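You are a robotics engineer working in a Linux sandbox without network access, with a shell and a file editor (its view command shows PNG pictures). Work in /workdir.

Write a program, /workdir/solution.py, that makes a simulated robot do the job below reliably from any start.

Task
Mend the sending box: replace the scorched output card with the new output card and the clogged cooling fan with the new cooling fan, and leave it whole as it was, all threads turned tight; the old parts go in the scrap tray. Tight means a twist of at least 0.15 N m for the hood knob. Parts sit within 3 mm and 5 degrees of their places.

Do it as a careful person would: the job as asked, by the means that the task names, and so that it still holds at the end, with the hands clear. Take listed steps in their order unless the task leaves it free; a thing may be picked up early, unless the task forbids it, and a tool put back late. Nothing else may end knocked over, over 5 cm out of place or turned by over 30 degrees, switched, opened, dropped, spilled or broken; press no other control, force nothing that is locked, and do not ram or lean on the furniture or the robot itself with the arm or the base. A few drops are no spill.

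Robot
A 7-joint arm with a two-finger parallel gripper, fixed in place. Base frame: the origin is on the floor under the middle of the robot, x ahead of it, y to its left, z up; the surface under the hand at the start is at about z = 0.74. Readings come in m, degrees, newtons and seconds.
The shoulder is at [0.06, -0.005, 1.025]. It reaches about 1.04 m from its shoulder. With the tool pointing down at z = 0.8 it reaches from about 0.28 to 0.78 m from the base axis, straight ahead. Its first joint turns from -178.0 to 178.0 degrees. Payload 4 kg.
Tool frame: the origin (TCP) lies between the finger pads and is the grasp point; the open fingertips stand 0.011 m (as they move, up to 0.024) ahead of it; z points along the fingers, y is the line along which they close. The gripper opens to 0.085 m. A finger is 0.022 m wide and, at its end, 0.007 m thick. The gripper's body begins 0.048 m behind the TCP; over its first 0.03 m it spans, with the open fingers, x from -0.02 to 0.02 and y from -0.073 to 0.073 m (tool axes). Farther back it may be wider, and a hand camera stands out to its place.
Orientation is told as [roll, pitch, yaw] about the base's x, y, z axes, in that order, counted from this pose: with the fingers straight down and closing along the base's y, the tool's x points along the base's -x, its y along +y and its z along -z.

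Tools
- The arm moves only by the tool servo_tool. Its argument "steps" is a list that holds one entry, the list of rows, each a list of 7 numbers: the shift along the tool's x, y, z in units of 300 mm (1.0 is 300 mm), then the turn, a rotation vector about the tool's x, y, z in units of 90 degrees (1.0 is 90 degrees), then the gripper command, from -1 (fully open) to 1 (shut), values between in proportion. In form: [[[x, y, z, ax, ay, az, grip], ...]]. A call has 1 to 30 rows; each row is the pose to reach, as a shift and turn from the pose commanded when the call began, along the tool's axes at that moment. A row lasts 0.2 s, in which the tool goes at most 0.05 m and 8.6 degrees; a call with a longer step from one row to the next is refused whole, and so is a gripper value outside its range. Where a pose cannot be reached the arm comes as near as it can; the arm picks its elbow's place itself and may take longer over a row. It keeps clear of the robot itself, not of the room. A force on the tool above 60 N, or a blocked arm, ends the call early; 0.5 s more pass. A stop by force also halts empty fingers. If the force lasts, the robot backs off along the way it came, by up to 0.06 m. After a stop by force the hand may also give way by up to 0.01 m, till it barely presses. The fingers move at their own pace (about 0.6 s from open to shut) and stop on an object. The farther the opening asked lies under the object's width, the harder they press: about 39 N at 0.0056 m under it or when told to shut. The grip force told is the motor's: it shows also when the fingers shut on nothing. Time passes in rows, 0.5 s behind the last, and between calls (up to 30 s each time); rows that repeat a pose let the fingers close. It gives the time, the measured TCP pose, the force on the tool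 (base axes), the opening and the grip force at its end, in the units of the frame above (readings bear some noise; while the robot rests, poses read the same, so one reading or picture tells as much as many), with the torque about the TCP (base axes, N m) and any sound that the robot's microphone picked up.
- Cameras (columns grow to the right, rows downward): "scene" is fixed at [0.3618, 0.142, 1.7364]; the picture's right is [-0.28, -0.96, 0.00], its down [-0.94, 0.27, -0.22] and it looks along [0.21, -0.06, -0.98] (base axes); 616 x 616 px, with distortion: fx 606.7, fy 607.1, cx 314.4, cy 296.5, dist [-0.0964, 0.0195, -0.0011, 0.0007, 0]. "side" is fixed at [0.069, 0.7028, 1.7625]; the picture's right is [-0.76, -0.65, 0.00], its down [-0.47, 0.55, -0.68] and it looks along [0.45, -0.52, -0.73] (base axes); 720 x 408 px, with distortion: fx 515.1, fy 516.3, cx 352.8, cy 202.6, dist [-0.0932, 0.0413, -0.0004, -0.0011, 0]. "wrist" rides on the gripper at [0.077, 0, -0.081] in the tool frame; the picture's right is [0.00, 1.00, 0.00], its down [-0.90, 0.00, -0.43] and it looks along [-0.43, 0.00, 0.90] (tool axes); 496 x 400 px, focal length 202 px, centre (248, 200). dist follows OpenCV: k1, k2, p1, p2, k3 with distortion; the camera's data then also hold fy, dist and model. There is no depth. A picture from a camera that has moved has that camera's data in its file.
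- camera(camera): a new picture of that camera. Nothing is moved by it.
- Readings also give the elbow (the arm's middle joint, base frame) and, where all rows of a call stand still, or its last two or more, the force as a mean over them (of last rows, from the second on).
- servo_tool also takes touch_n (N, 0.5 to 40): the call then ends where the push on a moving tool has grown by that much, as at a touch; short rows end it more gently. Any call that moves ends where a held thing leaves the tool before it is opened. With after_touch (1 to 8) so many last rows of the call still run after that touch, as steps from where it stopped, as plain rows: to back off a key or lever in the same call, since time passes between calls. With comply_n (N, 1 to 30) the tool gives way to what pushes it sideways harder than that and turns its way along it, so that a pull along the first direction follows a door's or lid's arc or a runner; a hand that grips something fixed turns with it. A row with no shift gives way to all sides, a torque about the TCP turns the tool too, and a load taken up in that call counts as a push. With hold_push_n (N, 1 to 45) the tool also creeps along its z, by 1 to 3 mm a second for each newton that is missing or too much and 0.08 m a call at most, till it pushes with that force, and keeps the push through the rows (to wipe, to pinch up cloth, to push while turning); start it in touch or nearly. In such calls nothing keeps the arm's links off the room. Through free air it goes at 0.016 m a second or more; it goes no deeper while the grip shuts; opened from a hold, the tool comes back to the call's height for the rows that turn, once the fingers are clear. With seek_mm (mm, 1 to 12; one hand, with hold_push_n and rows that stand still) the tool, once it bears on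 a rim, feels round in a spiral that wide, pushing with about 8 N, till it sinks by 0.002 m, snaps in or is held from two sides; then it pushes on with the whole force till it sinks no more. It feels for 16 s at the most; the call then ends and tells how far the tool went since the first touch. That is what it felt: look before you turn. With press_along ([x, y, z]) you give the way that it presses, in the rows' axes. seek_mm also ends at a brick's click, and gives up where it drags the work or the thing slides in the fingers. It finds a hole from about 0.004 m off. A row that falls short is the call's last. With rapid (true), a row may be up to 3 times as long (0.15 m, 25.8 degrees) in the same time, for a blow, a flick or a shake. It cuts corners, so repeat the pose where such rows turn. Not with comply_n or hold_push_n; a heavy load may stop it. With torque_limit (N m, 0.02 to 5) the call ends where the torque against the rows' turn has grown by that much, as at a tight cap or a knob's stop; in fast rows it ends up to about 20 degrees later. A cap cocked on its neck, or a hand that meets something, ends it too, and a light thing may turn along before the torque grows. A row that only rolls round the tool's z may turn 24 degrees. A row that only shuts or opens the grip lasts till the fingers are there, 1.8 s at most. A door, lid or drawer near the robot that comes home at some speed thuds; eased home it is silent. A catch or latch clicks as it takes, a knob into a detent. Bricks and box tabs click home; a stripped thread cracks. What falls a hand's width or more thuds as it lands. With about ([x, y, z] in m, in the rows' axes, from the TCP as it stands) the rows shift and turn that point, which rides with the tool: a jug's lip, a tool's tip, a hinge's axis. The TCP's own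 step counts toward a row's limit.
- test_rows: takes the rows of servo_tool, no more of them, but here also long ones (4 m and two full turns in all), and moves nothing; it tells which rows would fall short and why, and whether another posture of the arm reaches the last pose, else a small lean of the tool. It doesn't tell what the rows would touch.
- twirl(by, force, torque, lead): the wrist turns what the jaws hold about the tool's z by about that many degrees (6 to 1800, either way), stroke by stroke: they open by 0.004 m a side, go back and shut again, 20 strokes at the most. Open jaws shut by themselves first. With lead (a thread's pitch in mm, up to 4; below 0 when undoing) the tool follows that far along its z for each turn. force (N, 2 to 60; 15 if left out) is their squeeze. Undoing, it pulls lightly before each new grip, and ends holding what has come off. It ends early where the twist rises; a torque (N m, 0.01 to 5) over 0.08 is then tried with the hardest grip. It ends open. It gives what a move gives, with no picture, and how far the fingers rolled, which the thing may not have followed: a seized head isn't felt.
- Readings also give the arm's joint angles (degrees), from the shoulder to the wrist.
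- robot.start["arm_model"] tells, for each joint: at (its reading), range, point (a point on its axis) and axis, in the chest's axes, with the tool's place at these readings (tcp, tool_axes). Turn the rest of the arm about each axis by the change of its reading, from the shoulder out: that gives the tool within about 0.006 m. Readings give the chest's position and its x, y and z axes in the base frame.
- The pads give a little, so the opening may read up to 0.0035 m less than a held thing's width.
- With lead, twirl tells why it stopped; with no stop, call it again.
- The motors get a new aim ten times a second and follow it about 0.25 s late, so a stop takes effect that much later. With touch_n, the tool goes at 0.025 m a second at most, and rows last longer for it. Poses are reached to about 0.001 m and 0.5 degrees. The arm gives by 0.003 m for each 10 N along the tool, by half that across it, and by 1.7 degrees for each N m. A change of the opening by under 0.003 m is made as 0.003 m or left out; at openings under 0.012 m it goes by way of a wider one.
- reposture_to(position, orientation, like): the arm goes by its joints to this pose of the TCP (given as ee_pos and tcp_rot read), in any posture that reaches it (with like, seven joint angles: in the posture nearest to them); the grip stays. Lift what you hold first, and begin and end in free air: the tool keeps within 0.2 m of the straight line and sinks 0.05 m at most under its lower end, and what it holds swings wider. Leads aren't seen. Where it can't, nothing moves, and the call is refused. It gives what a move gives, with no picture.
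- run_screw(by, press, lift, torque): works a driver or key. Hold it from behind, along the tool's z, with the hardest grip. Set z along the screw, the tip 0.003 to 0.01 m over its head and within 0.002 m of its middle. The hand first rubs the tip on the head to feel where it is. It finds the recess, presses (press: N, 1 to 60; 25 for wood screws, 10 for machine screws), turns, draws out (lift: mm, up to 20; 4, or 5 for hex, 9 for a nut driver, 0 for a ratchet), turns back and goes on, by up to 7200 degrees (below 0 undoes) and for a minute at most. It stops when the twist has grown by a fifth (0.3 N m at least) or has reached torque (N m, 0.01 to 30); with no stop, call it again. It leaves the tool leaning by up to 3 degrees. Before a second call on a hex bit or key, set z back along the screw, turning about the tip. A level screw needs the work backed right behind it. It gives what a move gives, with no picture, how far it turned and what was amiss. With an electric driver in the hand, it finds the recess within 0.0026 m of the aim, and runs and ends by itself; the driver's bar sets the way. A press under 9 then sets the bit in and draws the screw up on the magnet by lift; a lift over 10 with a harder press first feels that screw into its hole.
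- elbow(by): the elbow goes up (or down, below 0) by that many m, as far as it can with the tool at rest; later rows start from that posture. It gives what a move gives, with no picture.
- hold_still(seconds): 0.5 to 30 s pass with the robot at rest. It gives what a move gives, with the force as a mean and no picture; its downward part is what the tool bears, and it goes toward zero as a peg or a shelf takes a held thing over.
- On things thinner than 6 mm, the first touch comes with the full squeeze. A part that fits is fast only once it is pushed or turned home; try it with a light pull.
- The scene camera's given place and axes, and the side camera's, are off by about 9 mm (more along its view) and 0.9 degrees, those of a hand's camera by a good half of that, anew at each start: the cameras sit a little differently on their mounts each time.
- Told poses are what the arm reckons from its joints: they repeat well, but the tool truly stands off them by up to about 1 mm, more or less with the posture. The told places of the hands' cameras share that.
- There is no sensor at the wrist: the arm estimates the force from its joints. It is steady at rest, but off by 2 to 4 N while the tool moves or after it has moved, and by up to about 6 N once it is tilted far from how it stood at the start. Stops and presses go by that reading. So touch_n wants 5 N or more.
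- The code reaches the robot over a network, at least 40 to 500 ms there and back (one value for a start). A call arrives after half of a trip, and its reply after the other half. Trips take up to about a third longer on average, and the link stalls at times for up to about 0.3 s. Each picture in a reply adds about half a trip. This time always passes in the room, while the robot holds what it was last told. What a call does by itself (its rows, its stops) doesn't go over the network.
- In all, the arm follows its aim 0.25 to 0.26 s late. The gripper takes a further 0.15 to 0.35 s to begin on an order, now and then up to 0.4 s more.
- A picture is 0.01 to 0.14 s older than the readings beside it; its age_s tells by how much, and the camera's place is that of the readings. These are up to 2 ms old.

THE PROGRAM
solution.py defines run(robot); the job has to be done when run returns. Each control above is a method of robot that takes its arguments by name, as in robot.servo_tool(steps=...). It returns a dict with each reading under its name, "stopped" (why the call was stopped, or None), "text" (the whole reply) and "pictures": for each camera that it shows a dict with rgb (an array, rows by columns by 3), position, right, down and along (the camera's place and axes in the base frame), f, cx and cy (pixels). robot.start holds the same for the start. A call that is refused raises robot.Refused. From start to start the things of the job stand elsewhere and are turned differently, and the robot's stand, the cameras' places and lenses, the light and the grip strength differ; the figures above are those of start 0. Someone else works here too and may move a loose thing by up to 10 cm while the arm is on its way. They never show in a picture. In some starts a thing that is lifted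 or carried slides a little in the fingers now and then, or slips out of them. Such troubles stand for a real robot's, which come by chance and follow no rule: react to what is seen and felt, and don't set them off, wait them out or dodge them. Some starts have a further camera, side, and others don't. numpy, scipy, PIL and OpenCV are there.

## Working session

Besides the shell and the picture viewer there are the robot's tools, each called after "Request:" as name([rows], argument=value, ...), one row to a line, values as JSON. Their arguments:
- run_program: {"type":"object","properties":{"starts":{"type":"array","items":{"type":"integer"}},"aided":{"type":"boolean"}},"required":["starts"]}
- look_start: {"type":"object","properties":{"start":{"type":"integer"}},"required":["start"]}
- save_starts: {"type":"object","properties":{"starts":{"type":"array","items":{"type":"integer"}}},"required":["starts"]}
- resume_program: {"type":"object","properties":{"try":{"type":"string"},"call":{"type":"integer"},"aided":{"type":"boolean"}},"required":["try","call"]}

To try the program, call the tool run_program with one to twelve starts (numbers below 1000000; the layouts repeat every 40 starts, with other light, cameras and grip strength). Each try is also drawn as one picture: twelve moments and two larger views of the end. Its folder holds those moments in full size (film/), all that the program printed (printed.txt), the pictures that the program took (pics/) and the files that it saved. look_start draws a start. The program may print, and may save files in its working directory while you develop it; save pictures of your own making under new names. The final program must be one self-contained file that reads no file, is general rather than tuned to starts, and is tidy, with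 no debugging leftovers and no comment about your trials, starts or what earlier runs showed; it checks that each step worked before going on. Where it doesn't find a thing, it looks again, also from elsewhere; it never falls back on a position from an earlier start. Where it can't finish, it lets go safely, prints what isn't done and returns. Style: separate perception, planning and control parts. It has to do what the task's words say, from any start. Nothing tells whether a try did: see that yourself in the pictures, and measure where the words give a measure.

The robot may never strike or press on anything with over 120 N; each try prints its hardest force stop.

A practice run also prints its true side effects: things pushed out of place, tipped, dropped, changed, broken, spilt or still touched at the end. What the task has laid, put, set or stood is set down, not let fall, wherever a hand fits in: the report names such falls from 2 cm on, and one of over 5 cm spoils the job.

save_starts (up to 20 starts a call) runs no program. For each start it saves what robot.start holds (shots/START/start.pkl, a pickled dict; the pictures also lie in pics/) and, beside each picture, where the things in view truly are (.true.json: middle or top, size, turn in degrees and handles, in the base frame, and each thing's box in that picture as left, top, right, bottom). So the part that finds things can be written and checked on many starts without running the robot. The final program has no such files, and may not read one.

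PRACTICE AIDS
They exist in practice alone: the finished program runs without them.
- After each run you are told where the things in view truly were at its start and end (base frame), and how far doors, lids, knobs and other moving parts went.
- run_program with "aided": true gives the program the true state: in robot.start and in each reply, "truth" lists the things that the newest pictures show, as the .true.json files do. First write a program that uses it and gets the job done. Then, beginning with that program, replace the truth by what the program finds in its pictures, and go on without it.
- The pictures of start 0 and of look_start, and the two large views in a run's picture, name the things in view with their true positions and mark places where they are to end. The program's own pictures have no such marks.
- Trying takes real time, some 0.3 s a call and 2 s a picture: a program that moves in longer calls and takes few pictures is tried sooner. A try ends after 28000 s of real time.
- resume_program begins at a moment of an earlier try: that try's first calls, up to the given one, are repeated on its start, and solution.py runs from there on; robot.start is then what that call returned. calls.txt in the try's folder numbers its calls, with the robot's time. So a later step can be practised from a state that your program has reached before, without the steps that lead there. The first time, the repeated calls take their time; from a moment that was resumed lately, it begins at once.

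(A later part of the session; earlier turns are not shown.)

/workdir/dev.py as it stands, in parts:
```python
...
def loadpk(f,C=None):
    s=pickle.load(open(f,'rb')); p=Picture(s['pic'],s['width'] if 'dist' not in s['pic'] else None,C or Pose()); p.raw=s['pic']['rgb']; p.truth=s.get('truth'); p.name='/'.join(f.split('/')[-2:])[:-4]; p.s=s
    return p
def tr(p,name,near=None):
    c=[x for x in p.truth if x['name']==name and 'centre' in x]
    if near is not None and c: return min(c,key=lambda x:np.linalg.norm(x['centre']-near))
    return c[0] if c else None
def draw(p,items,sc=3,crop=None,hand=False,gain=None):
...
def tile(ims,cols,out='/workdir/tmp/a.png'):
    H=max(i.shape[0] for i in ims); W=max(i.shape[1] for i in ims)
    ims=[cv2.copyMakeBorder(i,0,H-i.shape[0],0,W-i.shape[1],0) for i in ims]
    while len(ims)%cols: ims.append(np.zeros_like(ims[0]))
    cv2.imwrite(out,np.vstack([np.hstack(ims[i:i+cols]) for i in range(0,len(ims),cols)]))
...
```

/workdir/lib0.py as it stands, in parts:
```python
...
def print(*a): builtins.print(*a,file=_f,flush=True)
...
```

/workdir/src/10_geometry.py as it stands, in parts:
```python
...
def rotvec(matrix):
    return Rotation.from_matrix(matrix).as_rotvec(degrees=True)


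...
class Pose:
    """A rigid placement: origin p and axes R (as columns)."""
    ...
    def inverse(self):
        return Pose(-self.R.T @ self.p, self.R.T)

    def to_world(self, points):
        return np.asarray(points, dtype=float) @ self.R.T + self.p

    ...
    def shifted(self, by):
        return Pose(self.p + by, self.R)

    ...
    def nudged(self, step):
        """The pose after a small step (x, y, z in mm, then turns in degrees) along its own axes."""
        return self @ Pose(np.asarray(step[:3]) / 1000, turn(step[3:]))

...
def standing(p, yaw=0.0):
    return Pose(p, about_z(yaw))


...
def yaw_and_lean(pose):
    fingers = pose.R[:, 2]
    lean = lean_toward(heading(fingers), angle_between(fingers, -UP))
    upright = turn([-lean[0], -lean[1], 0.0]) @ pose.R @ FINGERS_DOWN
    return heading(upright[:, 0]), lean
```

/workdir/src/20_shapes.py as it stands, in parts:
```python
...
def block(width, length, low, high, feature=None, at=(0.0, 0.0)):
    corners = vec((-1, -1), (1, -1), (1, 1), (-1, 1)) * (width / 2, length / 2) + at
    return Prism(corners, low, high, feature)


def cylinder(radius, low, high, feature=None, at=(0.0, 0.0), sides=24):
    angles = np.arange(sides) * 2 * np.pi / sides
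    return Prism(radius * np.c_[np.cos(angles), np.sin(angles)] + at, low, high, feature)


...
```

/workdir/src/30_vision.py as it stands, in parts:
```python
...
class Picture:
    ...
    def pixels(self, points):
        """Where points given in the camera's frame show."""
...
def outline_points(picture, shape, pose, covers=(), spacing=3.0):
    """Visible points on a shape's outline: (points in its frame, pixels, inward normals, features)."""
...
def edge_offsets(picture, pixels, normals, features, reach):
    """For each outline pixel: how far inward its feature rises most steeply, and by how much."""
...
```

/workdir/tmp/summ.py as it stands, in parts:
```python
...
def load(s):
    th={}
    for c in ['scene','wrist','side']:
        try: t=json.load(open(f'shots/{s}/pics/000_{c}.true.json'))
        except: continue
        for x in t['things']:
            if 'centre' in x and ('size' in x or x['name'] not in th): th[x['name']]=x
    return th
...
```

```bash
cd /workdir && cat > tmp/t2.py <<'EOF'
exec(open('/workdir/dev.py').read())
np.set_printoptions(precision=2)
for s in (1,12):
    for f in sorted(glob.glob(f'runs/012_start{s}/*.pkl')):
        p=loadpk(f)
        if p.tool is None: continue
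        T=Pose(p.s['p'],p.s['R']); m=T.inverse()@p.told
        print(p.name[4:].ljust(24),np.round(T.p,3)*1000,round(yaw_and_lean(T)[0]),'toolframe',m.p*1000-[77,0,-81],'base',(p.told.p-(T@CAMERA_MOUNT).p)*1000,rotvec(CAMERA_MOUNT.R.T@m.R))
EOF
python3 tmp/t2.py; head -20 runs/012_start1/log.txt; head -20 runs/012_start1/printed.txt
```

```text
start1/01_cal            [625.  30. 929.] 64 toolframe [ 0.1  -0.83 -0.04] base [ 0.7  -0.46  0.04] [ 0.02 -0.04  0.06]
start1/02_cal            [625.  30. 891.] 123 toolframe [0.72 0.   0.17] base [ 0.39 -0.61 -0.17] [-0.02  0.1   0.09]
start1/03_cal            [625.  30. 890.] -176 toolframe [ 0.48  0.39 -0.16] base [ 0.5  -0.36  0.17] [-0.03  0.01  0.08]
start1/04_cal            [625.  29. 891.] -116 toolframe [0.28 0.8  0.2 ] base [ 0.84 -0.11 -0.2 ] [-0.1  -0.07  0.03]
start1/05_cal            [626.  30. 890.] -56 toolframe [-0.59  0.47  0.4 ] base [ 0.72 -0.23 -0.4 ] [ 0.01 -0.11  0.01]
start1/06_cal            [624.  30. 900.] -56 toolframe [-0.47  0.25  0.07] base [ 0.46 -0.24  0.13] [ 0.   -0.12 -0.07]
start1/07_cal            [626.  30. 901.] -86 toolframe [-0.92  0.87 -0.34] base [ 0.93 -0.92  0.01] [-0.03 -0.07  0.08]
start1/09_survey         [626. 151. 999.] 90 toolframe [ 0.74 -0.65 -0.27] base [ 0.65 -0.74  0.27] [0.02 0.09 0.1 ]
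start1/10_survey         [ 544.  -91. 1000.] -90 toolframe [-0.72  0.73 -0.13] base [ 0.73 -0.72  0.13] [ 0.   -0.08  0.09]
start1/11_fan            [740.  87. 865.] 163 toolframe [0.9  0.   0.07] base [ 0.86 -0.26 -0.07] [-0.05  0.06  0.07]
start1/12_fan            [741.  86. 832.] 163 toolframe [0.36 0.24 0.67] base [ 0.28 -0.33 -0.67] [-0.14  0.1   0.1 ]
start1/13_card           [708. 222. 866.] -108 toolframe [0.03 0.63 0.06] base [ 0.61 -0.17 -0.06] [-0.11 -0.03  0.07]
start1/14_card           [708. 223. 867.] 64 toolframe [-0.28 -0.94  0.14] base [ 0.97 -0.15 -0.13] [0.15 0.05 0.07]
start1/15_knobpre        [625.  30. 853.] -90 toolframe [-0.5   0.53  0.1 ] base [ 0.53 -0.5  -0.1 ] [-0.06 -0.05  0.  ]
start1/16_knobheld       [625.  31. 902.] 10 toolframe [-0.73 -0.59 -0.09] base [ 0.83 -0.45  0.09] [ 0.1  -0.02  0.01]
start1/17_knobdown       [466. -41. 773.] -90 toolframe [-0.34  0.52 -0.13] base [ 0.52 -0.34  0.14] [-0.01 -0.1   0.02]
start1/18_hood           [625.  29. 875.] -90 toolframe [-0.16  0.24  0.03] base [ 0.24 -0.16 -0.03] [-0.02 -0.05 -0.04]
start1/19_hoodheld       [625.  30. 941.] -90 toolframe [-0.66  0.6   0.73] base [ 0.6  -0.66 -0.73] [-0.06 -0.05 -0.01]
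start1/20_hooddown       [ 465. -206.  834.] -90 toolframe [-0.6   0.82  0.2 ] base [ 0.82 -0.6  -0.2 ] [-0.01 -0.09  0.02]
start1/21_open           [624.  31. 890.] -90 toolframe [-0.1   0.72  0.5 ] base [ 0.72 -0.1  -0.5 ] [-0.   -0.06 -0.09]
start1/22_open           [605.  75. 890.] -45 toolframe [-0.98  0.19  0.  ] base [ 0.83 -0.56  0.  ] [ 0.08 -0.12 -0.01]
start1/24_oldcard        [599.  75. 849.] -90 toolframe [-0.52  0.63 -0.03] base [ 0.63 -0.52  0.03] [-0.06 -0.11 -0.04]
start1/25_oldcardheld    [599.  76. 842.] -90 toolframe [-0.44  0.8  -0.23] base [ 0.8  -0.44  0.24] [-0.05 -0.1  -0.04]
start1/26_tray           [ 631. -205.  885.] -90 toolframe [-0.54  0.52 -0.03] base [ 0.52 -0.54  0.03] [-0.09 -0.09 -0.03]
start1/27_card           [708. 223. 839.] -108 toolframe [-0.08  0.31 -0.03] base [ 0.27 -0.17  0.03] [-0.09 -0.03  0.02]
start1/28_cardpre        [708. 222. 799.] -108 toolframe [ 0.04  0.77 -0.  ] base [ 0.74 -0.2  -0.  ] [-0.09 -0.05  0.03]
start1/29_cardheld       [709. 222. 825.] -108 toolframe [-0.16  0.49  0.03] base [ 0.42 -0.31 -0.04] [-0.11 -0.08  0.01]
start1/30_cardheld       [600.  76. 862.] -90 toolframe [-0.56  0.27  0.53] base [ 0.28 -0.56 -0.53] [-0.06 -0.12 -0.06]
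start1/31_cardover       [599.  76. 830.] -90 toolframe [-0.36  0.6   0.03] base [ 0.6  -0.36 -0.03] [-0.02 -0.1  -0.05]
start1/32_cardin         [599.  75. 848.] -90 toolframe [-0.12  0.38 -0.  ] base [ 0.38 -0.12  0.  ] [-0.03 -0.03 -0.02]
start1/33_oldfan         [625. -32. 850.] -90 toolframe [-0.14  0.74 -0.03] base [ 0.74 -0.14  0.03] [-0.09 -0.08 -0.08]
start1/34_oldfanheld     [624. -32. 839.] -90 toolframe [-0.48  0.8   0.1 ] base [ 0.8  -0.47 -0.1 ] [-0.06 -0.12 -0.04]
start1/35_tray           [ 630. -205.  885.] -90 toolframe [-0.49  0.74 -0.17] base [ 0.75 -0.48  0.17] [-0.03 -0.11 -0.03]
start1/36_fan            [740.  87. 833.] 163 toolframe [ 0.42  0.09 -0.34] base [ 0.37 -0.2   0.34] [-0.04  0.09  0.08]
start1/37_fanpre         [740.  86. 794.] 163 toolframe [0.66 0.19 0.34] base [ 0.58 -0.38 -0.33] [-0.04  0.06  0.09]
start1/38_fanheld        [740.  87. 820.] 163 toolframe [ 0.67 -0.01  0.2 ] base [ 0.65 -0.18 -0.2 ] [-0.01  0.05  0.05]
start1/39_fanheld        [626. -31. 859.] -90 toolframe [-0.82  1.18 -0.67] base [ 1.18 -0.8   0.68] [ 0.05 -0.23  0.08]
start1/40_fanover        [625. -32. 829.] -90 toolframe [-0.22  0.68 -0.03] base [ 0.68 -0.22  0.03] [-0.   -0.12 -0.06]
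start1/41_fanin          [625. -32. 859.] -90 toolframe [-0.4   0.59  0.2 ] base [ 0.59 -0.4  -0.2 ] [-0.05 -0.15  0.01]
start1/42_hoodparked     [ 465. -205.  879.] -90 toolframe [-0.5   0.36 -0.11] base [ 0.36 -0.5   0.1 ] [-0.01 -0.07  0.04]
start1/43_knobparked     [465. -40. 810.] -90 toolframe [-0.6   0.39  0.1 ] base [ 0.39 -0.6  -0.1 ] [-0.07 -0.07 -0.02]
start12/01_cal           [625. -21. 930.] 58 toolframe [-0.77 -0.53  0.3 ] base [ 0.85  0.38 -0.3 ] [0.06 0.02 0.04]
start12/02_cal           [625. -20. 890.] 118 toolframe [-0.52 -1.07  0.1 ] base [ 0.69  0.97 -0.1 ] [ 0.08  0.06 -0.03]
start12/03_cal           [625. -19. 890.] 178 toolframe [ 0.65 -1.05  0.66] base [ 0.68  1.02 -0.66] [ 0.01 -0.01  0.03]
start12/04_cal           [625. -21. 889.] -121 toolframe [0.97 0.34 0.24] base [ 0.79  0.65 -0.23] [-0.01 -0.    0.14]
start12/05_cal           [625. -20. 890.] -62 toolframe [0.65 0.97 0.2 ] base [ 0.54  1.03 -0.2 ] [0.04 0.   0.08]
start12/06_cal           [626. -20. 900.] -61 toolframe [ 0.97  1.09 -0.39] base [ 0.46  1.44 -0.05] [ 0.04  0.   -0.01]
start12/07_cal           [625. -20. 900.] -92 toolframe [0.63 0.33 0.5 ] base [ 0.36  0.75 -0.25] [-0.05 -0.   -0.04]
start12/09_survey        [625. 100. 999.] 90 toolframe [-0.98 -0.89  0.03] base [ 0.89  0.98 -0.03] [ 0.01  0.08 -0.02]
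start12/10_survey        [ 545. -140. 1002.] -90 toolframe [0.9  0.88 0.6 ] base [ 0.88  0.9  -0.6 ] [-0.07 -0.1   0.07]
start12/11_fan           [731. 200. 866.] -95 toolframe [1.01 0.46 0.26] base [ 0.56  0.96 -0.26] [-0.02 -0.05 -0.01]
start12/12_fan           [730. 203. 830.] -95 toolframe [0.6  0.96 0.49] base [ 1.    0.52 -0.5 ] [-0.04  0.03  0.06]
start12/13_card          [545. 226. 865.] -117 toolframe [0.5  0.24 0.06] base [ 0.44  0.34 -0.06] [-0.   -0.06  0.01]
start12/14_card          [546. 224. 866.] 70 toolframe [-1.04 -0.44  0.17] base [ 0.76  0.83 -0.17] [ 0.03  0.04 -0.03]
start12/15_knobpre       [625. -20. 853.] 90 toolframe [-1.42 -0.61  0.46] base [ 0.62  1.42 -0.47] [ 0.07 -0.02 -0.01]
start12/16_knobheld      [626. -20. 898.] 10 toolframe [-1.19  0.82  0.47] base [ 1.04  1.01 -0.46] [ 0.07 -0.    0.06]
start12/17_knobdown      [465. -90. 769.] 90 toolframe [-0.7  -0.62  0.  ] base [0.62 0.7  0.  ] [ 0.06 -0.01 -0.02]
start12/18_hood          [625. -20. 876.] 90 toolframe [-0.66 -0.47  0.17] base [ 0.47  0.67 -0.16] [0.07 0.02 0.02]
start12/19_hoodheld      [625. -20. 942.] 90 toolframe [-0.84 -0.53  0.37] base [ 0.53  0.84 -0.37] [0.02 0.02 0.08]
start12/20_hooddown      [ 465. -255.  834.] 90 toolframe [-1.16 -0.66  0.23] base [ 0.66  1.16 -0.23] [ 0.03 -0.05  0.05]
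start12/21_open          [626. -20. 890.] 90 toolframe [-0.98 -0.15  0.3 ] base [ 0.15  0.98 -0.3 ] [-0.15 -0.07 -0.1 ]
start12/22_open          [604.  26. 891.] 45 toolframe [-1.27  0.06  0.2 ] base [ 0.85  0.94 -0.2 ] [-0.    0.03 -0.02]
start12/24_oldcard       [598.  26. 849.] 90 toolframe [-1.24 -0.56  0.17] base [ 0.57  1.24 -0.17] [0.01 0.03 0.01]
start12/25_oldcardheld   [599.  26. 841.] 90 toolframe [-1.14 -0.6   0.27] base [ 0.6   1.14 -0.27] [ 0.03 -0.03 -0.03]
start12/26_tray          [ 630. -255.  886.] 90 toolframe [-0.78 -0.96  0.2 ] base [ 0.97  0.77 -0.2 ] [0.03 0.02 0.  ]
start12/27_card          [545. 226. 839.] -117 toolframe [ 0.84 -0.11  0.51] base [ 0.28  0.8  -0.5 ] [0.03 0.02 0.05]
start12/28_cardpre       [545. 225. 799.] -117 toolframe [1.03 0.17 0.23] base [ 0.61  0.84 -0.23] [ 0.04 -0.03  0.03]
start12/29_cardheld      [545. 225. 825.] -117 toolframe [1.26 0.34 0.76] base [ 0.88  0.97 -0.77] [-0.04 -0.03  0.02]
start12/30_cardheld      [599.  26. 862.] 90 toolframe [-0.88 -0.47 -0.07] base [0.47 0.88 0.07] [ 0.   -0.07  0.05]
start12/31_cardover      [599.  26. 831.] 90 toolframe [-0.88 -0.7   0.23] base [ 0.7   0.88 -0.23] [ 0.03 -0.04  0.07]
start12/32_cardin        [599.  25. 848.] 90 toolframe [-0.88 -0.85  0.34] base [ 0.85  0.88 -0.33] [ 0.07 -0.04 -0.03]
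start12/33_oldfan        [624. -83. 849.] 90 toolframe [-1.5  -1.01 -0.2 ] base [1.01 1.5  0.2 ] [ 0.05 -0.05 -0.03]
start12/34_oldfanheld    [625. -82. 840.] 90 toolframe [-0.86 -0.81  0.33] base [ 0.81  0.86 -0.33] [0.02 0.   0.04]
start12/35_tray          [ 630. -256.  885.] 90 toolframe [-1.17 -0.64 -0.13] base [0.65 1.16 0.14] [ 0.12  0.04 -0.06]
start12/36_fan           [731. 201. 834.] -95 toolframe [0.58 0.33 0.36] base [ 0.38  0.55 -0.37] [ 0.06 -0.01  0.03]
start12/37_fanpre        [730. 202. 795.] -95 toolframe [ 0.8   0.56 -0.  ] base [0.63 0.74 0.  ] [ 0.06 -0.01  0.01]
start12/38_fanheld       [731. 202. 819.] -95 toolframe [0.82 0.24 0.33] base [ 0.31  0.8  -0.33] [-0.06  0.05  0.02]
start12/39_fanheld       [625. -82. 859.] 90 toolframe [-0.98 -0.95  0.14] base [ 0.95  0.98 -0.13] [0.07 0.04 0.  ]
start12/40_fanover       [625. -82. 829.] 90 toolframe [-0.84 -0.67  0.17] base [ 0.68  0.84 -0.17] [-0.01  0.04  0.02]
start12/41_fanin         [625. -82. 859.] 90 toolframe [-0.64 -0.77  0.57] base [ 0.78  0.64 -0.57] [-0.01  0.02  0.01]
start12/42_hoodparked    [ 465. -256.  881.] 90 toolframe [-1.4  -0.43  0.3 ] base [ 0.42  1.4  -0.3 ] [ 0.01 -0.04  0.04]
start12/43_knobparked    [465. -90. 810.] 90 toolframe [-0.86 -0.76  0.13] base [ 0.76  0.86 -0.13] [ 0.01 -0.06  0.01]
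move 2.5 p [0.6249, 0.0303, 0.9292] r [0.2, -0.1, 63.8] F [0.1, -1.0, 0.0] w 0.0851 0.1 q 24.0 -107.5 
move 4.7 p [0.6254, 0.03, 0.8906] r [0.0, 0.2, 123.2] F [1.0, 0.9, 2.1] w 0.0851 0.1 q 9.3 -54.9 
move 7.2 p [0.6247, 0.0297, 0.89] r [0.0, 0.1, -176.3] F [0.8, -1.4, 0.1] w 0.0851 0.1 q -5.6 -2.2 
move 9.4 p [0.6248, 0.0293, 0.8907] r [0.0, 0.0, -116.5] F [0.2, 0.0, 1.1] w 0.0851 0.1 q -20.2 49.9 
move 11.7 p [0.6258, 0.0304, 0.89] r [0.1, 0.0, -56.5] F [-0.4, 0.1, 1.0] w 0.0851 0.0 q -34.3 102.3 
move 13.4 p [0.6241, 0.0302, 0.8998] r [0.0, -25.0, -56.4] F [1.2, 0.0, -0.6] w 0.0851 0.1 q -21.5 78.5 
move 16.0 p [0.6255, 0.0296, 0.9006] r [0.0, 19.8, -86.4] F [-1.1, -1.3, 0.6] w 0.0851 0.0 q -38.2 88.8 
move 22.7 p [0.6256, 0.1507, 0.9991] r [0.2, 0.1, 89.9] F [-0.3, -1.5, 1.2] w 0.0851 0.1 q 14.6 -99.2 
move 28.6 p [0.5444, -0.0906, 0.9996] r [0.0, 0.2, -89.9] F [1.0, -0.6, 0.7] w 0.0851 0.0 q -26.8 89.9 
move 32.0 p [0.7403, 0.0869, 0.8899] r [0.2, -0.2, 162.9] F [1.3, -0.7, 0.5] w 0.0851 0.0 q 0.6 -24.1 
move 33.0 p [0.7403, 0.0874, 0.8651] r [-0.3, 0.2, 163.0] F [-0.1, -0.6, 0.2] w 0.0851 0.0 q 0.4 -24.0 
move 33.8 p [0.7411, 0.086, 0.8324] r [-0.1, 0.2, 163.0] F [-0.7, -0.9, 1.8] w 0.0851 0.1 q 0.6 -23.9 
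move 35.1 p [0.7404, 0.0863, 0.8869] r [0.0, -0.1, 163.0] F [0.0, -0.7, -1.0] w 0.0851 0.1 q 0.7 -23.9 
move 38.1 p [0.7076, 0.2225, 0.8899] r [0.4, -0.2, -107.8] F [1.3, -0.4, 1.0] w 0.0851 0.1 q -12.2 49.6 
move 39.0 p [0.7082, 0.2216, 0.866] r [-0.6, 0.2, -108.3] F [0.3, -0.9, 1.2] w 0.0851 0.0 q -12.4 49.3 
move 45.0 p [0.7079, 0.2226, 0.8666] r [-0.5, 0.1, 64.3] F [-0.1, -0.9, 1.5] w 0.0851 0.0 q 18.1 -129.0 
move 45.9 p [0.7081, 0.2217, 0.8895] r [-0.5, 0.2, 64.4] F [-0.3, 0.0, -0.6] w 0.0851 0.0 q 18.2 -129.3 
move 52.2 p [0.6249, 0.0308, 0.8905] r [0.2, 0.2, -90.2] F [1.3, -0.6, 0.9] w 0.0 29.5 q -28.4 71.8 
move 53.0 p [0.6258, 0.0295, 0.8789] r [-0.3, -0.1, -89.7] F [0.5, -0.2, 2.4] w 0.0 29.3 q -28.0 72.0 
move 55.5 p [0.6251, 0.03, 0.8682] r [0.0, 0.0, -89.8] F [0.6, -0.9, 3.1] w 0.0 26.7 q -27.8 71.6 stopped in row 10: the force on the tool changed by as much as was asked; the commanded pose now lies on the row's line, as far along as the tool got
```

```bash
cd /workdir
cat tmp/pk.py; python3 tmp/pk.py tmp/a.png 2 2 0,0,496,400 runs/012_start1/21_open.pkl runs/012_start1/22_open.pkl runs/012_start1/31_cardover.pkl runs/012_start1/40_fanover.pkl
```

```text
import sys,cv2,numpy as np,pickle
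out=sys.argv[1]; sc=float(sys.argv[2]); cols=int(sys.argv[3]); x0,y0,x1,y1=map(int,sys.argv[4].split(','))
ims=[]
for f in sys.argv[5:]:
    im=np.ascontiguousarray(pickle.load(open(f,'rb'))['pic']['rgb'][y0:y1,x0:x1,::-1]); im=cv2.resize(im,None,fx=sc,fy=sc,interpolation=cv2.INTER_CUBIC if sc>1 else cv2.INTER_AREA)
    cv2.putText(im,'/'.join(f.split('/')[-2:])[:-4],(5,16),0,0.5,(0,255,255),1); ims.append(im)
while len(ims)%cols: ims.append(np.zeros_like(ims[0]))
cv2.imwrite(out,np.vstack([np.hstack(ims[i:i+cols]) for i in range(0,len(ims),cols)]))
```

View /workdir/tmp/a.png

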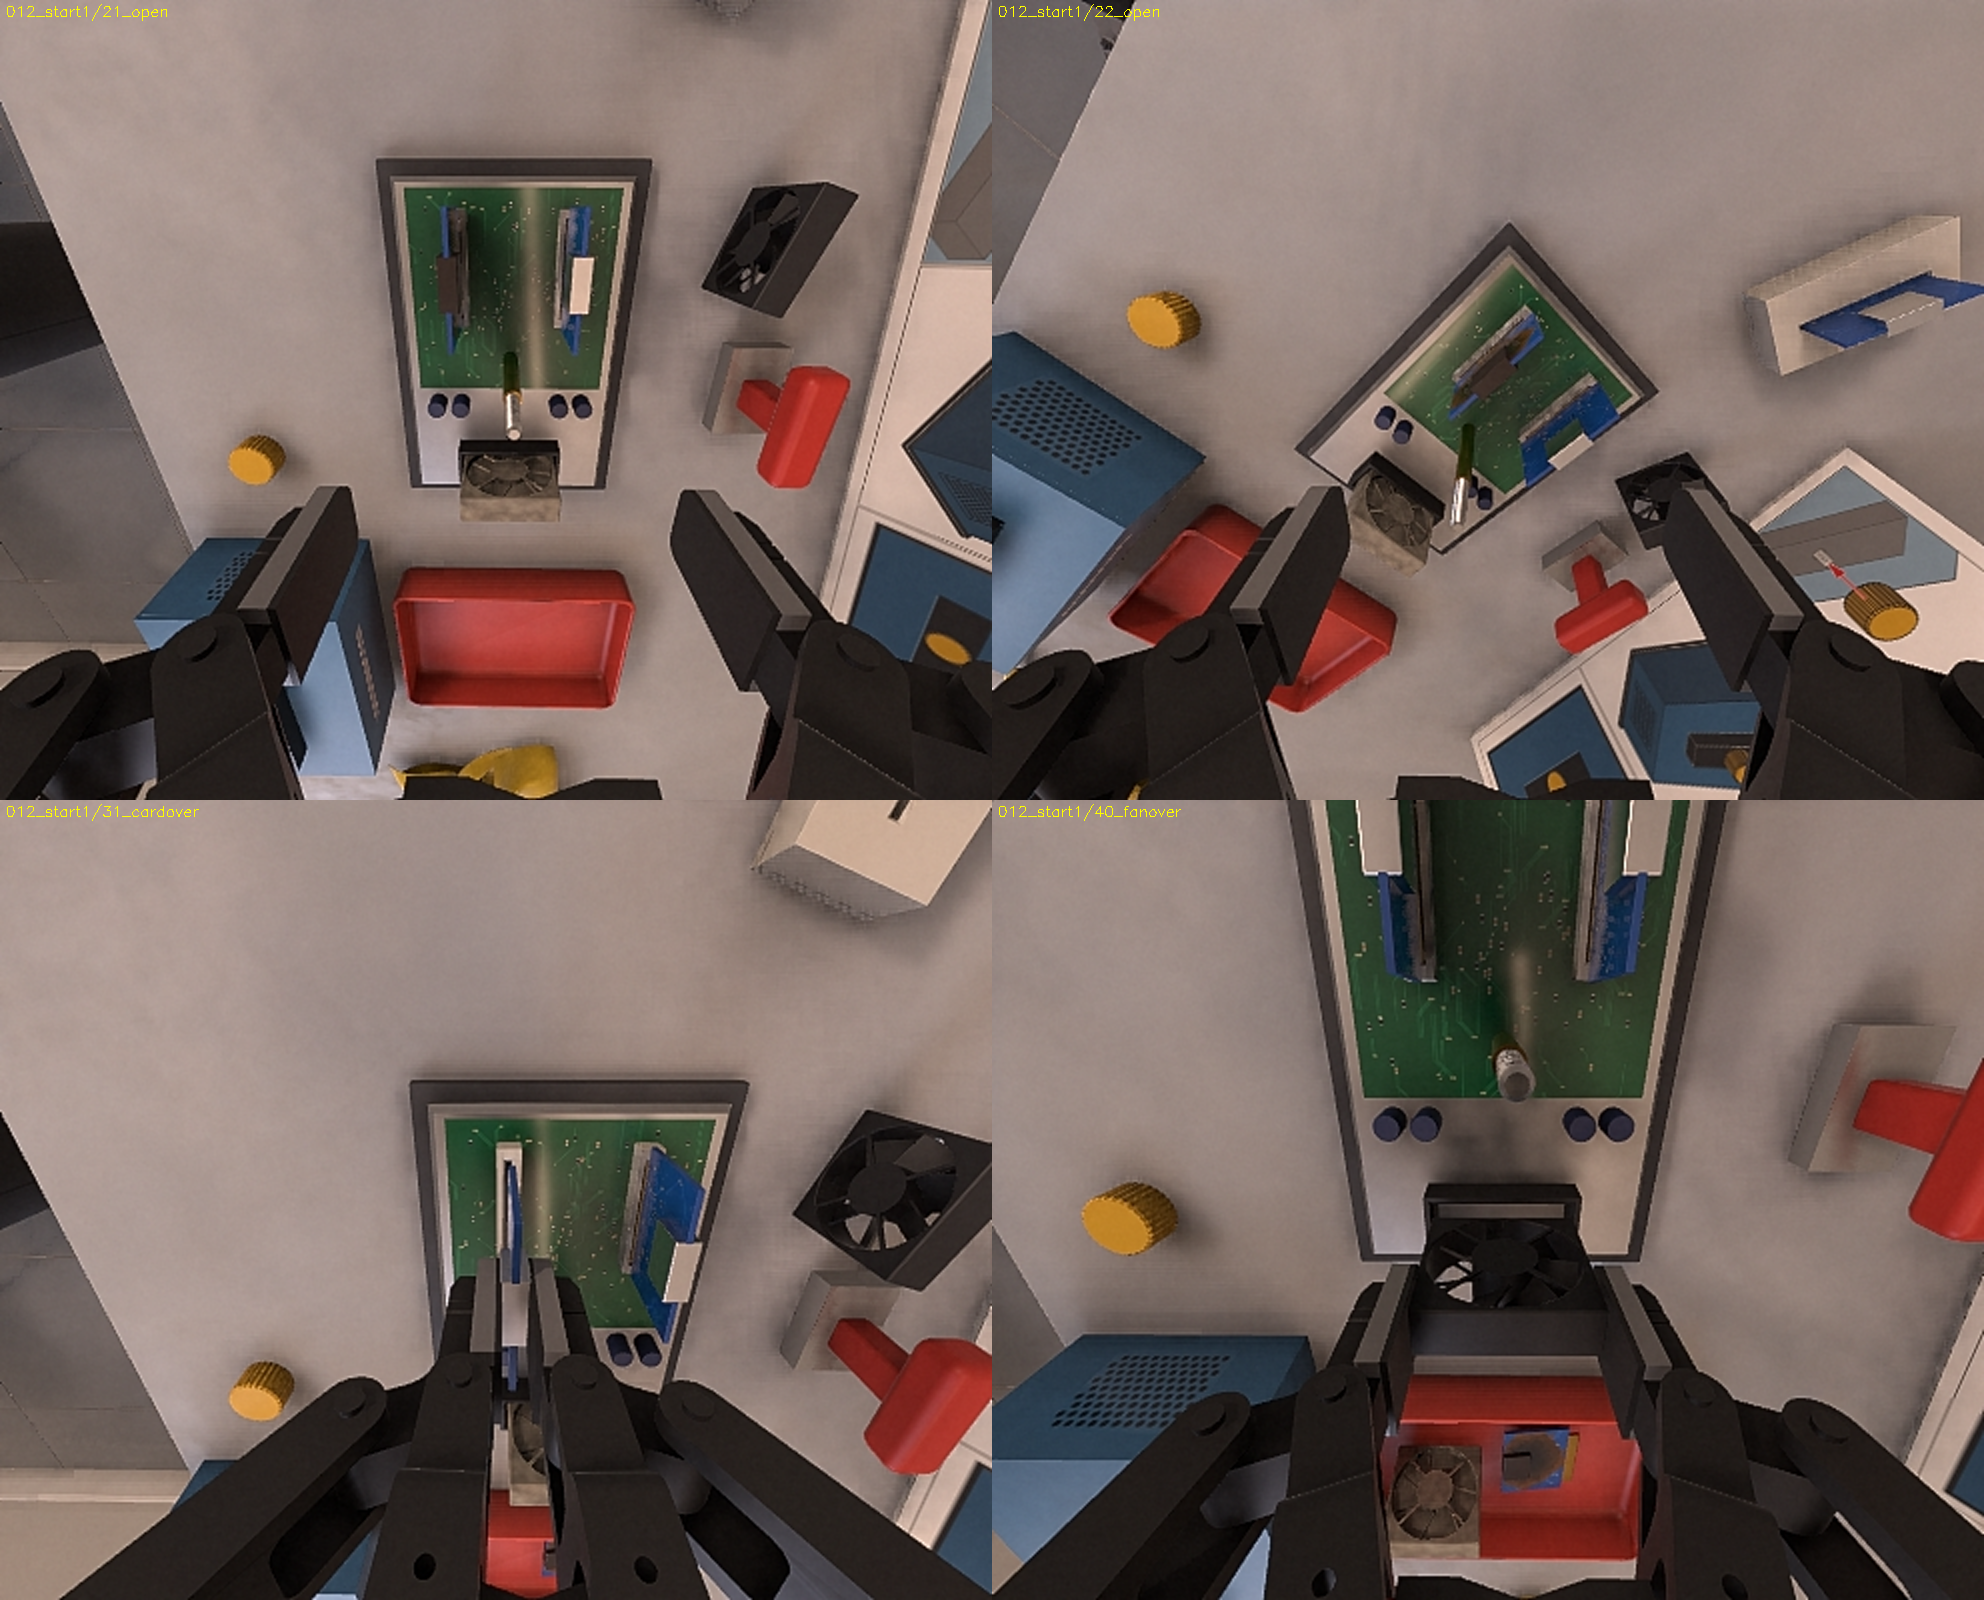

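```bash
cd /workdir && ls runs/00[3-9]_start0/*.pkl runs/01[01]_start0/*.pkl | tr '\n' ' '; python3 - <<'EOF'
import cv2,pickle,numpy as np,glob
ims=[]
for f,c in [('runs/012_start1/31_cardover.pkl',(200,130,380,290)),('runs/012_start1/40_fanover.pkl',(170,120,350,280)),('runs/012_start12/31_cardover.pkl',(130,40,310,200)),('runs/012_start12/34_oldfanheld.pkl',(160,120,340,280)),('runs/012_start11/25_oldcardheld.pkl',(170,100,350,260)),('runs/012_start1/28_cardpre.pkl',(160,120,340,280))]:
    im=pickle.load(open(f,'rb'))['pic']['rgb'][c[1]:c[3],c[0]:c[2],::-1]
    im=np.clip((im/255.)**0.7*255,0,255).astype(np.uint8)
    ims.append(cv2.resize(im,None,fx=3.6,fy=3.6,interpolation=cv2.INTER_CUBIC))
cv2.imwrite('tmp/a.png',np.vstack([np.hstack(ims[:3]),np.hstack(ims[3:])]))
EOF
```

```text
runs/003_start0/k1.pkl runs/003_start0/k2.pkl runs/003_start0/k3.pkl runs/003_start0/k4.pkl runs/004_start0/k4_0.pkl runs/004_start0/k4_1.pkl runs/004_start0/k4_2.pkl runs/005_start0/a1.pkl runs/005_start0/a10.pkl runs/005_start0/a2.pkl runs/005_start0/a3.pkl runs/005_start0/a4.pkl runs/005_start0/a5.pkl runs/005_start0/a6.pkl runs/005_start0/a7.pkl runs/005_start0/a8.pkl runs/005_start0/a9.pkl runs/005_start0/b1.pkl runs/005_start0/b1s.pkl runs/006_start0/c1.pkl runs/006_start0/c2.pkl runs/006_start0/c3.pkl runs/006_start0/c5.pkl runs/006_start0/c7.pkl runs/006_start0/c9.pkl runs/007_start0/d1.pkl runs/007_start0/d10.pkl runs/007_start0/d2.pkl runs/007_start0/d3.pkl runs/007_start0/d3s.pkl runs/007_start0/d4.pkl runs/007_start0/d5.pkl runs/007_start0/d6.pkl runs/007_start0/d7.pkl runs/007_start0/d8.pkl runs/007_start0/d9.pkl runs/008_start0/e1.pkl runs/008_start0/e10.pkl runs/008_start0/e11.pkl runs/008_start0/e2.pkl runs/008_start0/e3.pkl runs/008_start0/e4.pkl runs/008_start0/e5.pkl runs/008_start0/e6.pkl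 runs/008_start0/e7.pkl runs/008_start0/e8.pkl runs/008_start0/e9.pkl runs/009_start0/f1.pkl runs/009_start0/f2.pkl runs/009_start0/f3.pkl runs/009_start0/f4.pkl runs/009_start0/f5.pkl runs/009_start0/f6.pkl runs/009_start0/f7.pkl runs/009_start0/h1.pkl runs/009_start0/h1s.pkl runs/009_start0/h2.pkl runs/009_start0/h3.pkl runs/009_start0/h4.pkl runs/010_start0/n1.pkl runs/010_start0/n2.pkl runs/010_start0/n3.pkl runs/010_start0/n4.pkl runs/010_start0/n5_0.pkl runs/010_start0/n5_1.pkl runs/010_start0/n5_2.pkl runs/011_start0/n5_0.15.pkl runs/011_start0/n5_0.22.pkl runs/011_start0/n5_0.3.pkl runs/011_start0/n5_0.4.pkl runs/011_start0/n5_0.5.pkl runs/011_start0/n5_0.7.pkl runs/011_start0/n5_0.9.pkl runs/011_start0/n5_1.2.pkl 
```

View /workdir/tmp/a.png

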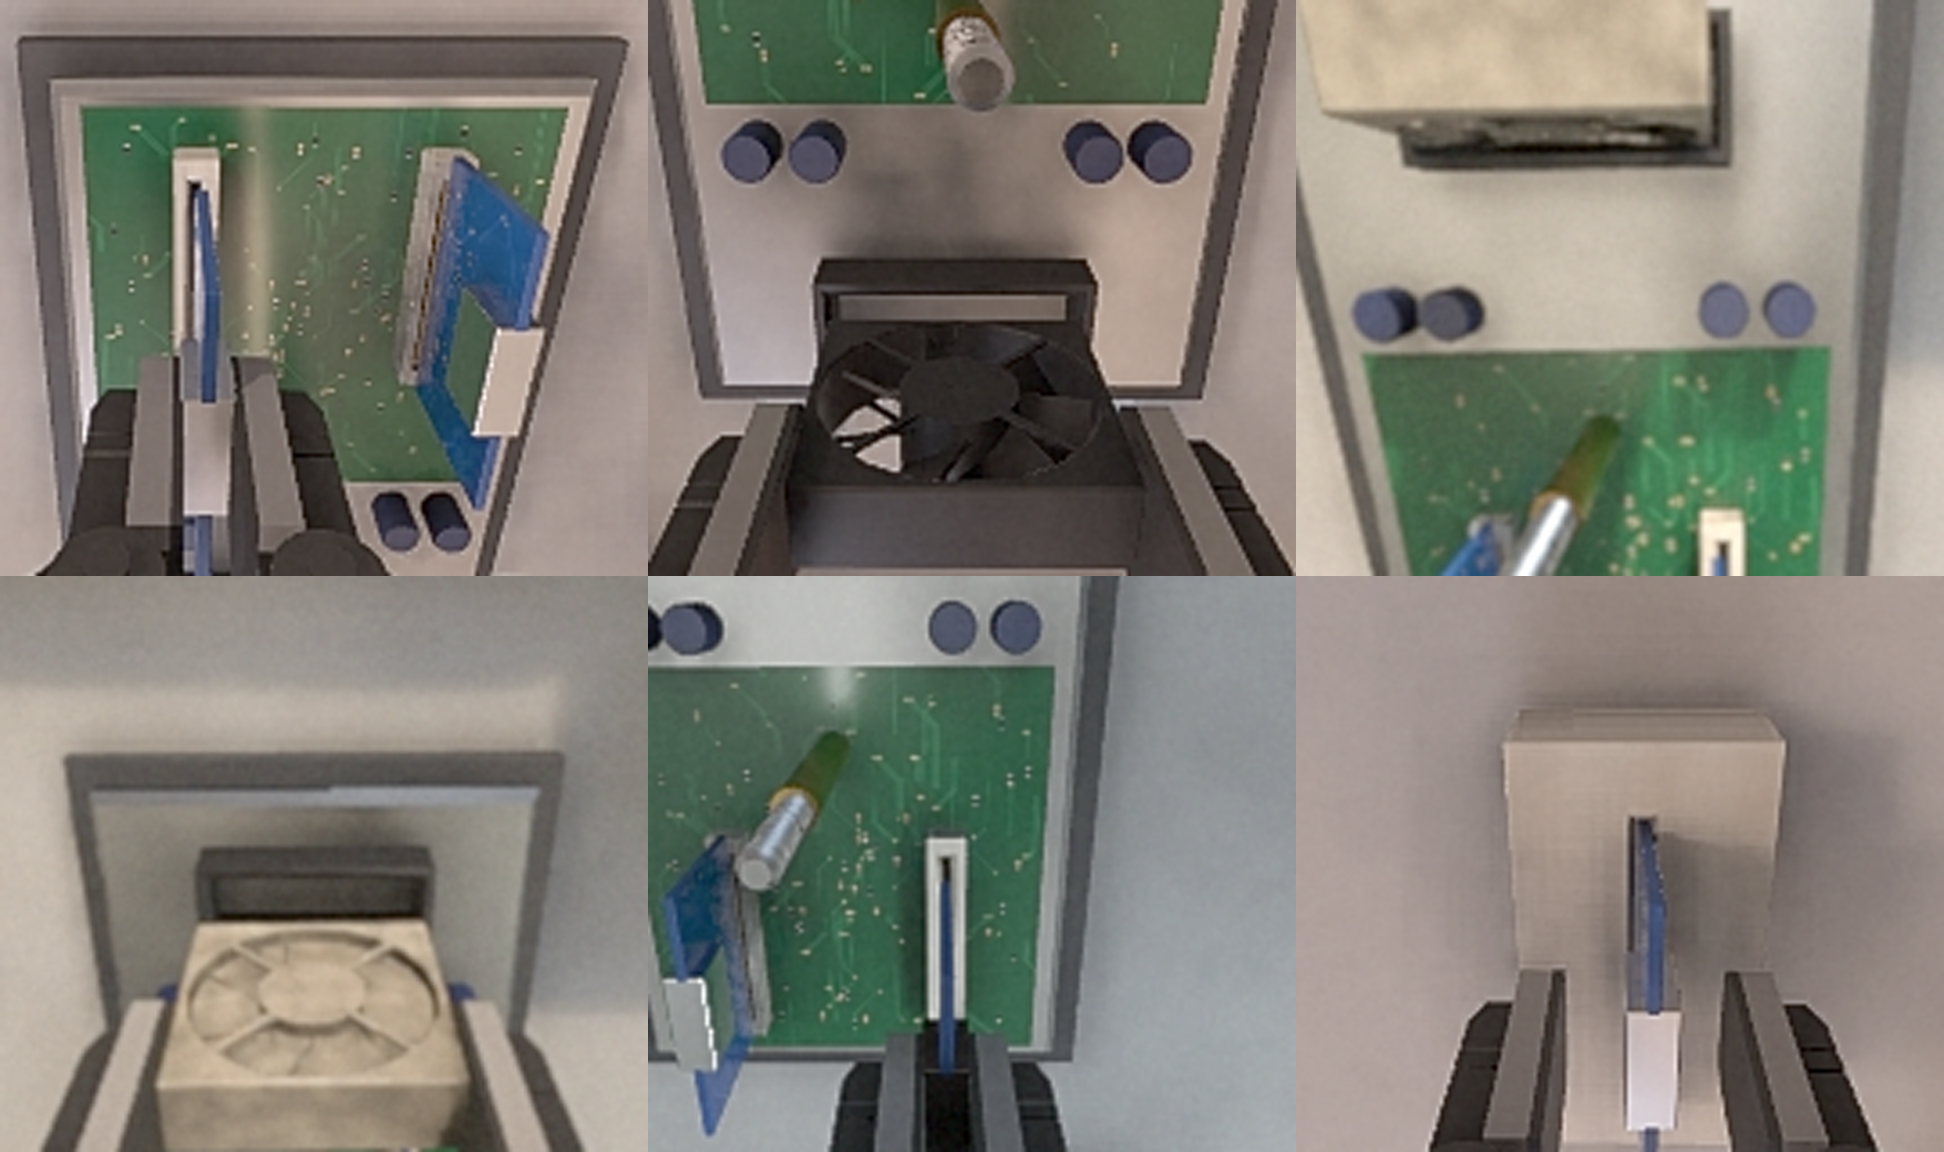

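```bash
cd /workdir && cat > tmp/ba.py <<'EOF'
exec(open('/workdir/dev.py').read())
# dev bundle adjustment of dims. parts: name -> (kind, feature, dict(w,l,lo,hi,x,y)) in mm
def mkpart(kind,feat,d):
    if kind=='b': return block(d['w']/1e3,d['l']/1e3,d['lo']/1e3,d['hi']/1e3,feat,(d['x']/1e3,d['y']/1e3))
    return cylinder(d['w']/2e3,d['lo']/1e3,d['hi']/1e3,feat,(d['x']/1e3,d['y']/1e3))
def norm(kind,d,pts):
    l=d['w'] if kind=='c' else d['l']
    return (pts*1e3-[d['x'],d['y'],d['lo']])/[d['w'],l,d['hi']-d['lo']]
def denorm(kind,d,u):
    l=d['w'] if kind=='c' else d['l']
    return (u*[d['w'],l,d['hi']-d['lo']]+[d['x'],d['y'],d['lo']])/1e3
def fixbase(P):
    off=np.mean([p.told.p-(Pose(p.s['p'],p.s['R'])@CAMERA_MOUNT).p for p in P],axis=0)
    for p in P: p.told=p.told.shifted(-off); p.eye=p.told; p.tool=p.tool.shifted(-off)
    return off
def bundle(obs,parts,free,reaches,prior,mounts=None,verbose=True):
    """obs: list of dict(p, start, group, pose0, use=[part names], covers). free: list of (part,key) or tuples of those tied.
    prior: dict(group=6 doubts, pic=3 doubts, mount=6 doubts)"""
    idx={}; doubt=[]
    def add(k,ds):
        if k not in idx: idx[k]=np.arange(len(doubt),len(doubt)+len(ds)); doubt.extend(ds)
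    add('dims',[3.0]*len(free))
    for i,o in enumerate(obs): add(('m',o['start']),prior['mount']); add(('g',o['group']),o.get('gp',prior['group'])); add(('p',i),prior['pic'])
    doubt=np.array(doubt,float); X=np.zeros(len(doubt))
    def dims(xd):
        D={k:dict(v[2]) for k,v in parts.items()}
        for v,f in zip(xd,free):
            for t in f.split('='):
                sg=-1 if t[0]=='-' else 1; n,k=t.lstrip('-').split('.'); D[n][k]+=sg*v
        return D
    def state(o,x):
        nd=len(free); m=Pose().nudged(x[nd:nd+6]); 
        if mounts: m=mounts[o['start']]@m
        return dims(x[:nd]),o['p'].told@m,o['pose0'].nudged(x[nd+6:nd+12]).shifted(x[nd+12:]/1e3)
    for reach in reaches:
        M=[]
        for i,o in enumerate(obs):
            ii=np.r_[idx['dims'],idx['m',o['start']],idx['g',o['group']],idx['p',i]].astype(int); x=X[ii]; p=o['p']
            D,p.eye,pose=state(o,x); o['pose']=pose
            shp={n:mkpart(parts[n][0],parts[n][1],D[n]) for n in o['use']}; o['shape']=list(shp.values())
            L=[]
            for n in o['use']:
                if parts[n][1] is None: continue
                one=[shp[k] if k==n else mkpart(parts[k][0],None,D[k]) for k in o['use']]
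                pts,px,nr,f=outline_points(p,one,pose,o.get('covers',()))
                if not len(pts): continue
                off,st=edge_offsets(p,px,nr,f,reach); L.append((n,norm(parts[n][0],D[n],pts),nr,np.sum(px*nr,1)+off,np.clip((st-0.02)/0.05,0,1)))
            if not L: continue
            def res(x):
                D,eye,pose=state(o,x); T=eye.inverse()@pose
                return np.concatenate([np.sum(p.pixels(T.to_world(denorm(parts[n][0],D[n],u)))*nr,1)-g for n,u,nr,g,w in L])
            r=res(x); J=np.stack([(res(x+0.01*e)-r)/0.01 for e in np.eye(len(x))],1)
            M.append((ii,r,J,np.concatenate([l[4] for l in L]),np.concatenate([[l[0]]*len(l[4]) for l in L])))
        sc=max(0.4,reach/4); step=np.zeros(len(X))
        for wd in (4*sc,2*sc,sc,sc,sc):
            N=np.diag(doubt**-2.0); b=X/doubt**2
            for ii,r,J,w,_ in M:
                t=w/(1+((r+J@step[ii])/wd)**2)**2/(2*sc)**2; N[np.ix_(ii,ii)]+=J.T@(J*t[:,None]); b[ii]+=J.T@(t*r)
            step=-np.linalg.solve(N,b)
        X+=step
    sp=np.sqrt(np.diag(np.linalg.inv(N))); D=dims(X[idx['dims']])
    for i,o in enumerate(obs):
        ii=np.r_[idx['dims'],idx['m',o['start']],idx['g',o['group']],idx['p',i]].astype(int); _,o['p'].eye,o['pose']=state(o,X[ii]); o['dp']=X[idx['p',i]]
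    if verbose:
        for j,f in enumerate(free): n,k=f.split('=')[0].split('.'); print(f,'%.2f +-%.2f'%(D[n][k],sp[j]),end=' | ')
        print()
        r=np.concatenate([m[1]+m[2]@step[m[0]] for m in M]); w=np.concatenate([m[3] for m in M]); nm=np.concatenate([m[4] for m in M])
        for n in parts:
            k=nm==n
            if k.any(): g=k&(w>0.2)&(abs(r)<1); print(n,k.sum(),'supp %.2f rms %.2f'%(g.sum()/k.sum(),np.sqrt(np.mean(r[g]**2))),end=' | ')
        print()
    return X,idx,D
def P_(w,l,lo,hi,x=0,y=0): return dict(w=w,l=l,lo=lo,hi=hi,x=x,y=y)
EOF
cat > tmp/t3.py <<'EOF'
exec(open('/workdir/tmp/ba.py').read())
FEATURES['notblue']=-FEATURES['blue']
parts={'plate':('b','dark',P_(128,188,0,7)),'hood':('b','blue',P_(120,180,7,75)),'bar':('b','notblue',P_(30,100,75,87)),'knob':('c','yellow',P_(28,28,87,104))}
obs=[]
for s in (1,9,11,12):
    P=[loadpk(f) for f in sorted(glob.glob(f'runs/012_start{s}/*.pkl')) if 'scene' not in f]; print(fixbase(P)*1e3)
    h=tr(P[0],'sending box hood'); B=standing([*h['centre'][:2],0.74],h['yaw']+90)
    for p in P:
        if p.name.endswith(('cal','survey')): obs.append(dict(p=p,start=s,group=s,pose0=B,use=list(parts)))
pr=dict(mount=[6,6,6,1,1,1],group=[3,3,2,0.1,0.1,2],pic=[0.15,0.15,0.15])
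X,idx,D=bundle(obs,parts,[],[20,12,8,4],pr)
mounts={s:Pose().nudged(X[idx['m',s]]) for s in (1,9,11,12)}
for o in obs: o['pose0']=o['pose']
pr=dict(mount=[6,6,6,1,1,1],group=[3,3,2,0.1,0.1,2],pic=[0.15,0.15,0.15])
X2,idx,D=bundle(obs,parts,['plate.hi=hood.lo','hood.hi=bar.lo','bar.w','bar.l','bar.hi=knob.lo','knob.w','knob.hi','hood.w','hood.l'],[4,3,2,2,1.5],pr,mounts)
for s in mounts: print(s,'mount',X[idx['m',s]-9]+X2[idx['m',s]],'box',X[idx['g',s]-9]+X2[idx['g',s]])
for o in obs[:9]+obs[-9:]: print(o['p'].name,o['dp'])
tile([draw(o['p'],[(o['shape'],o['pose'])],2) for o in (obs[2],obs[5],obs[7],obs[-5])],2)
EOF
time python3 tmp/t3.py
```

```text
[ 0.621 -0.397 -0.052]
[ 0.669  0.498 -0.139]
[-0.072 -0.94  -0.17 ]
[ 0.662  0.908 -0.249]

plate 745 supp 0.99 rms 0.32 | hood 6919 supp 0.99 rms 0.29 | bar 3029 supp 0.79 rms 0.49 | knob 1047 supp 0.83 rms 0.43 | 
plate.hi=hood.lo 3.85 +-0.94 | hood.hi=bar.lo 72.51 +-0.66 | bar.w 29.81 +-0.06 | bar.l 99.76 +-0.10 | bar.hi=knob.lo 86.71 +-0.66 | knob.w 27.54 +-0.08 | knob.hi 102.58 +-0.67 | hood.w 120.12 +-0.06 | hood.l 180.36 +-0.09 | 
plate 747 supp 1.00 rms 0.22 | hood 6915 supp 0.99 rms 0.20 | bar 3092 supp 0.88 rms 0.33 | knob 1045 supp 0.98 rms 0.36 | 
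1 mount [-3.921 -0.947  9.134  0.104 -0.562 -0.356] box [-0.466  1.193 -0.535  0.083  0.055 -0.011]
9 mount [ 0.5   -2.407 -1.566 -0.01   0.304  0.118] box [ 0.682 -0.762 -0.188 -0.192 -0.099 -0.004]
11 mount [-2.287 -1.631 -3.422 -0.085 -0.259 -0.022] box [-0.367  0.045 -0.48  -0.033 -0.025 -0.034]
12 mount [-0.157 -8.123 -7.35  -0.24   0.322 -0.001] box [ 0.429  0.529  0.194 -0.042 -0.07  -0.031]
012_start1/01_cal [ 0.091  0.073 -0.146]
012_start1/02_cal [-0.042 -0.009 -0.241]
012_start1/03_cal [-0.026  0.059 -0.042]
012_start1/04_cal [0.061 0.029 0.125]
012_start1/05_cal [-0.06   0.01   0.032]
012_start1/06_cal [-0.192 -0.189 -0.047]
012_start1/07_cal [ 0.109 -0.07   0.338]
012_start1/09_survey [-0.088  0.032 -0.074]
012_start1/10_survey [0.147 0.065 0.067]
012_start12/01_cal [-0.038 -0.021 -0.1  ]
012_start12/02_cal [ 0.044  0.062 -0.003]
012_start12/03_cal [-0.011  0.062 -0.147]
012_start12/04_cal [ 0.12  -0.054  0.001]
012_start12/05_cal [-0.054  0.038  0.014]
012_start12/06_cal [-0.016 -0.014  0.189]
012_start12/07_cal [-0.018 -0.043  0.085]
012_start12/09_survey [-0.036 -0.03   0.014]
012_start12/10_survey [ 0.011 -0.001 -0.042]
real	0m8.668s
user	0m7.364s
sys	0m0.589s
```

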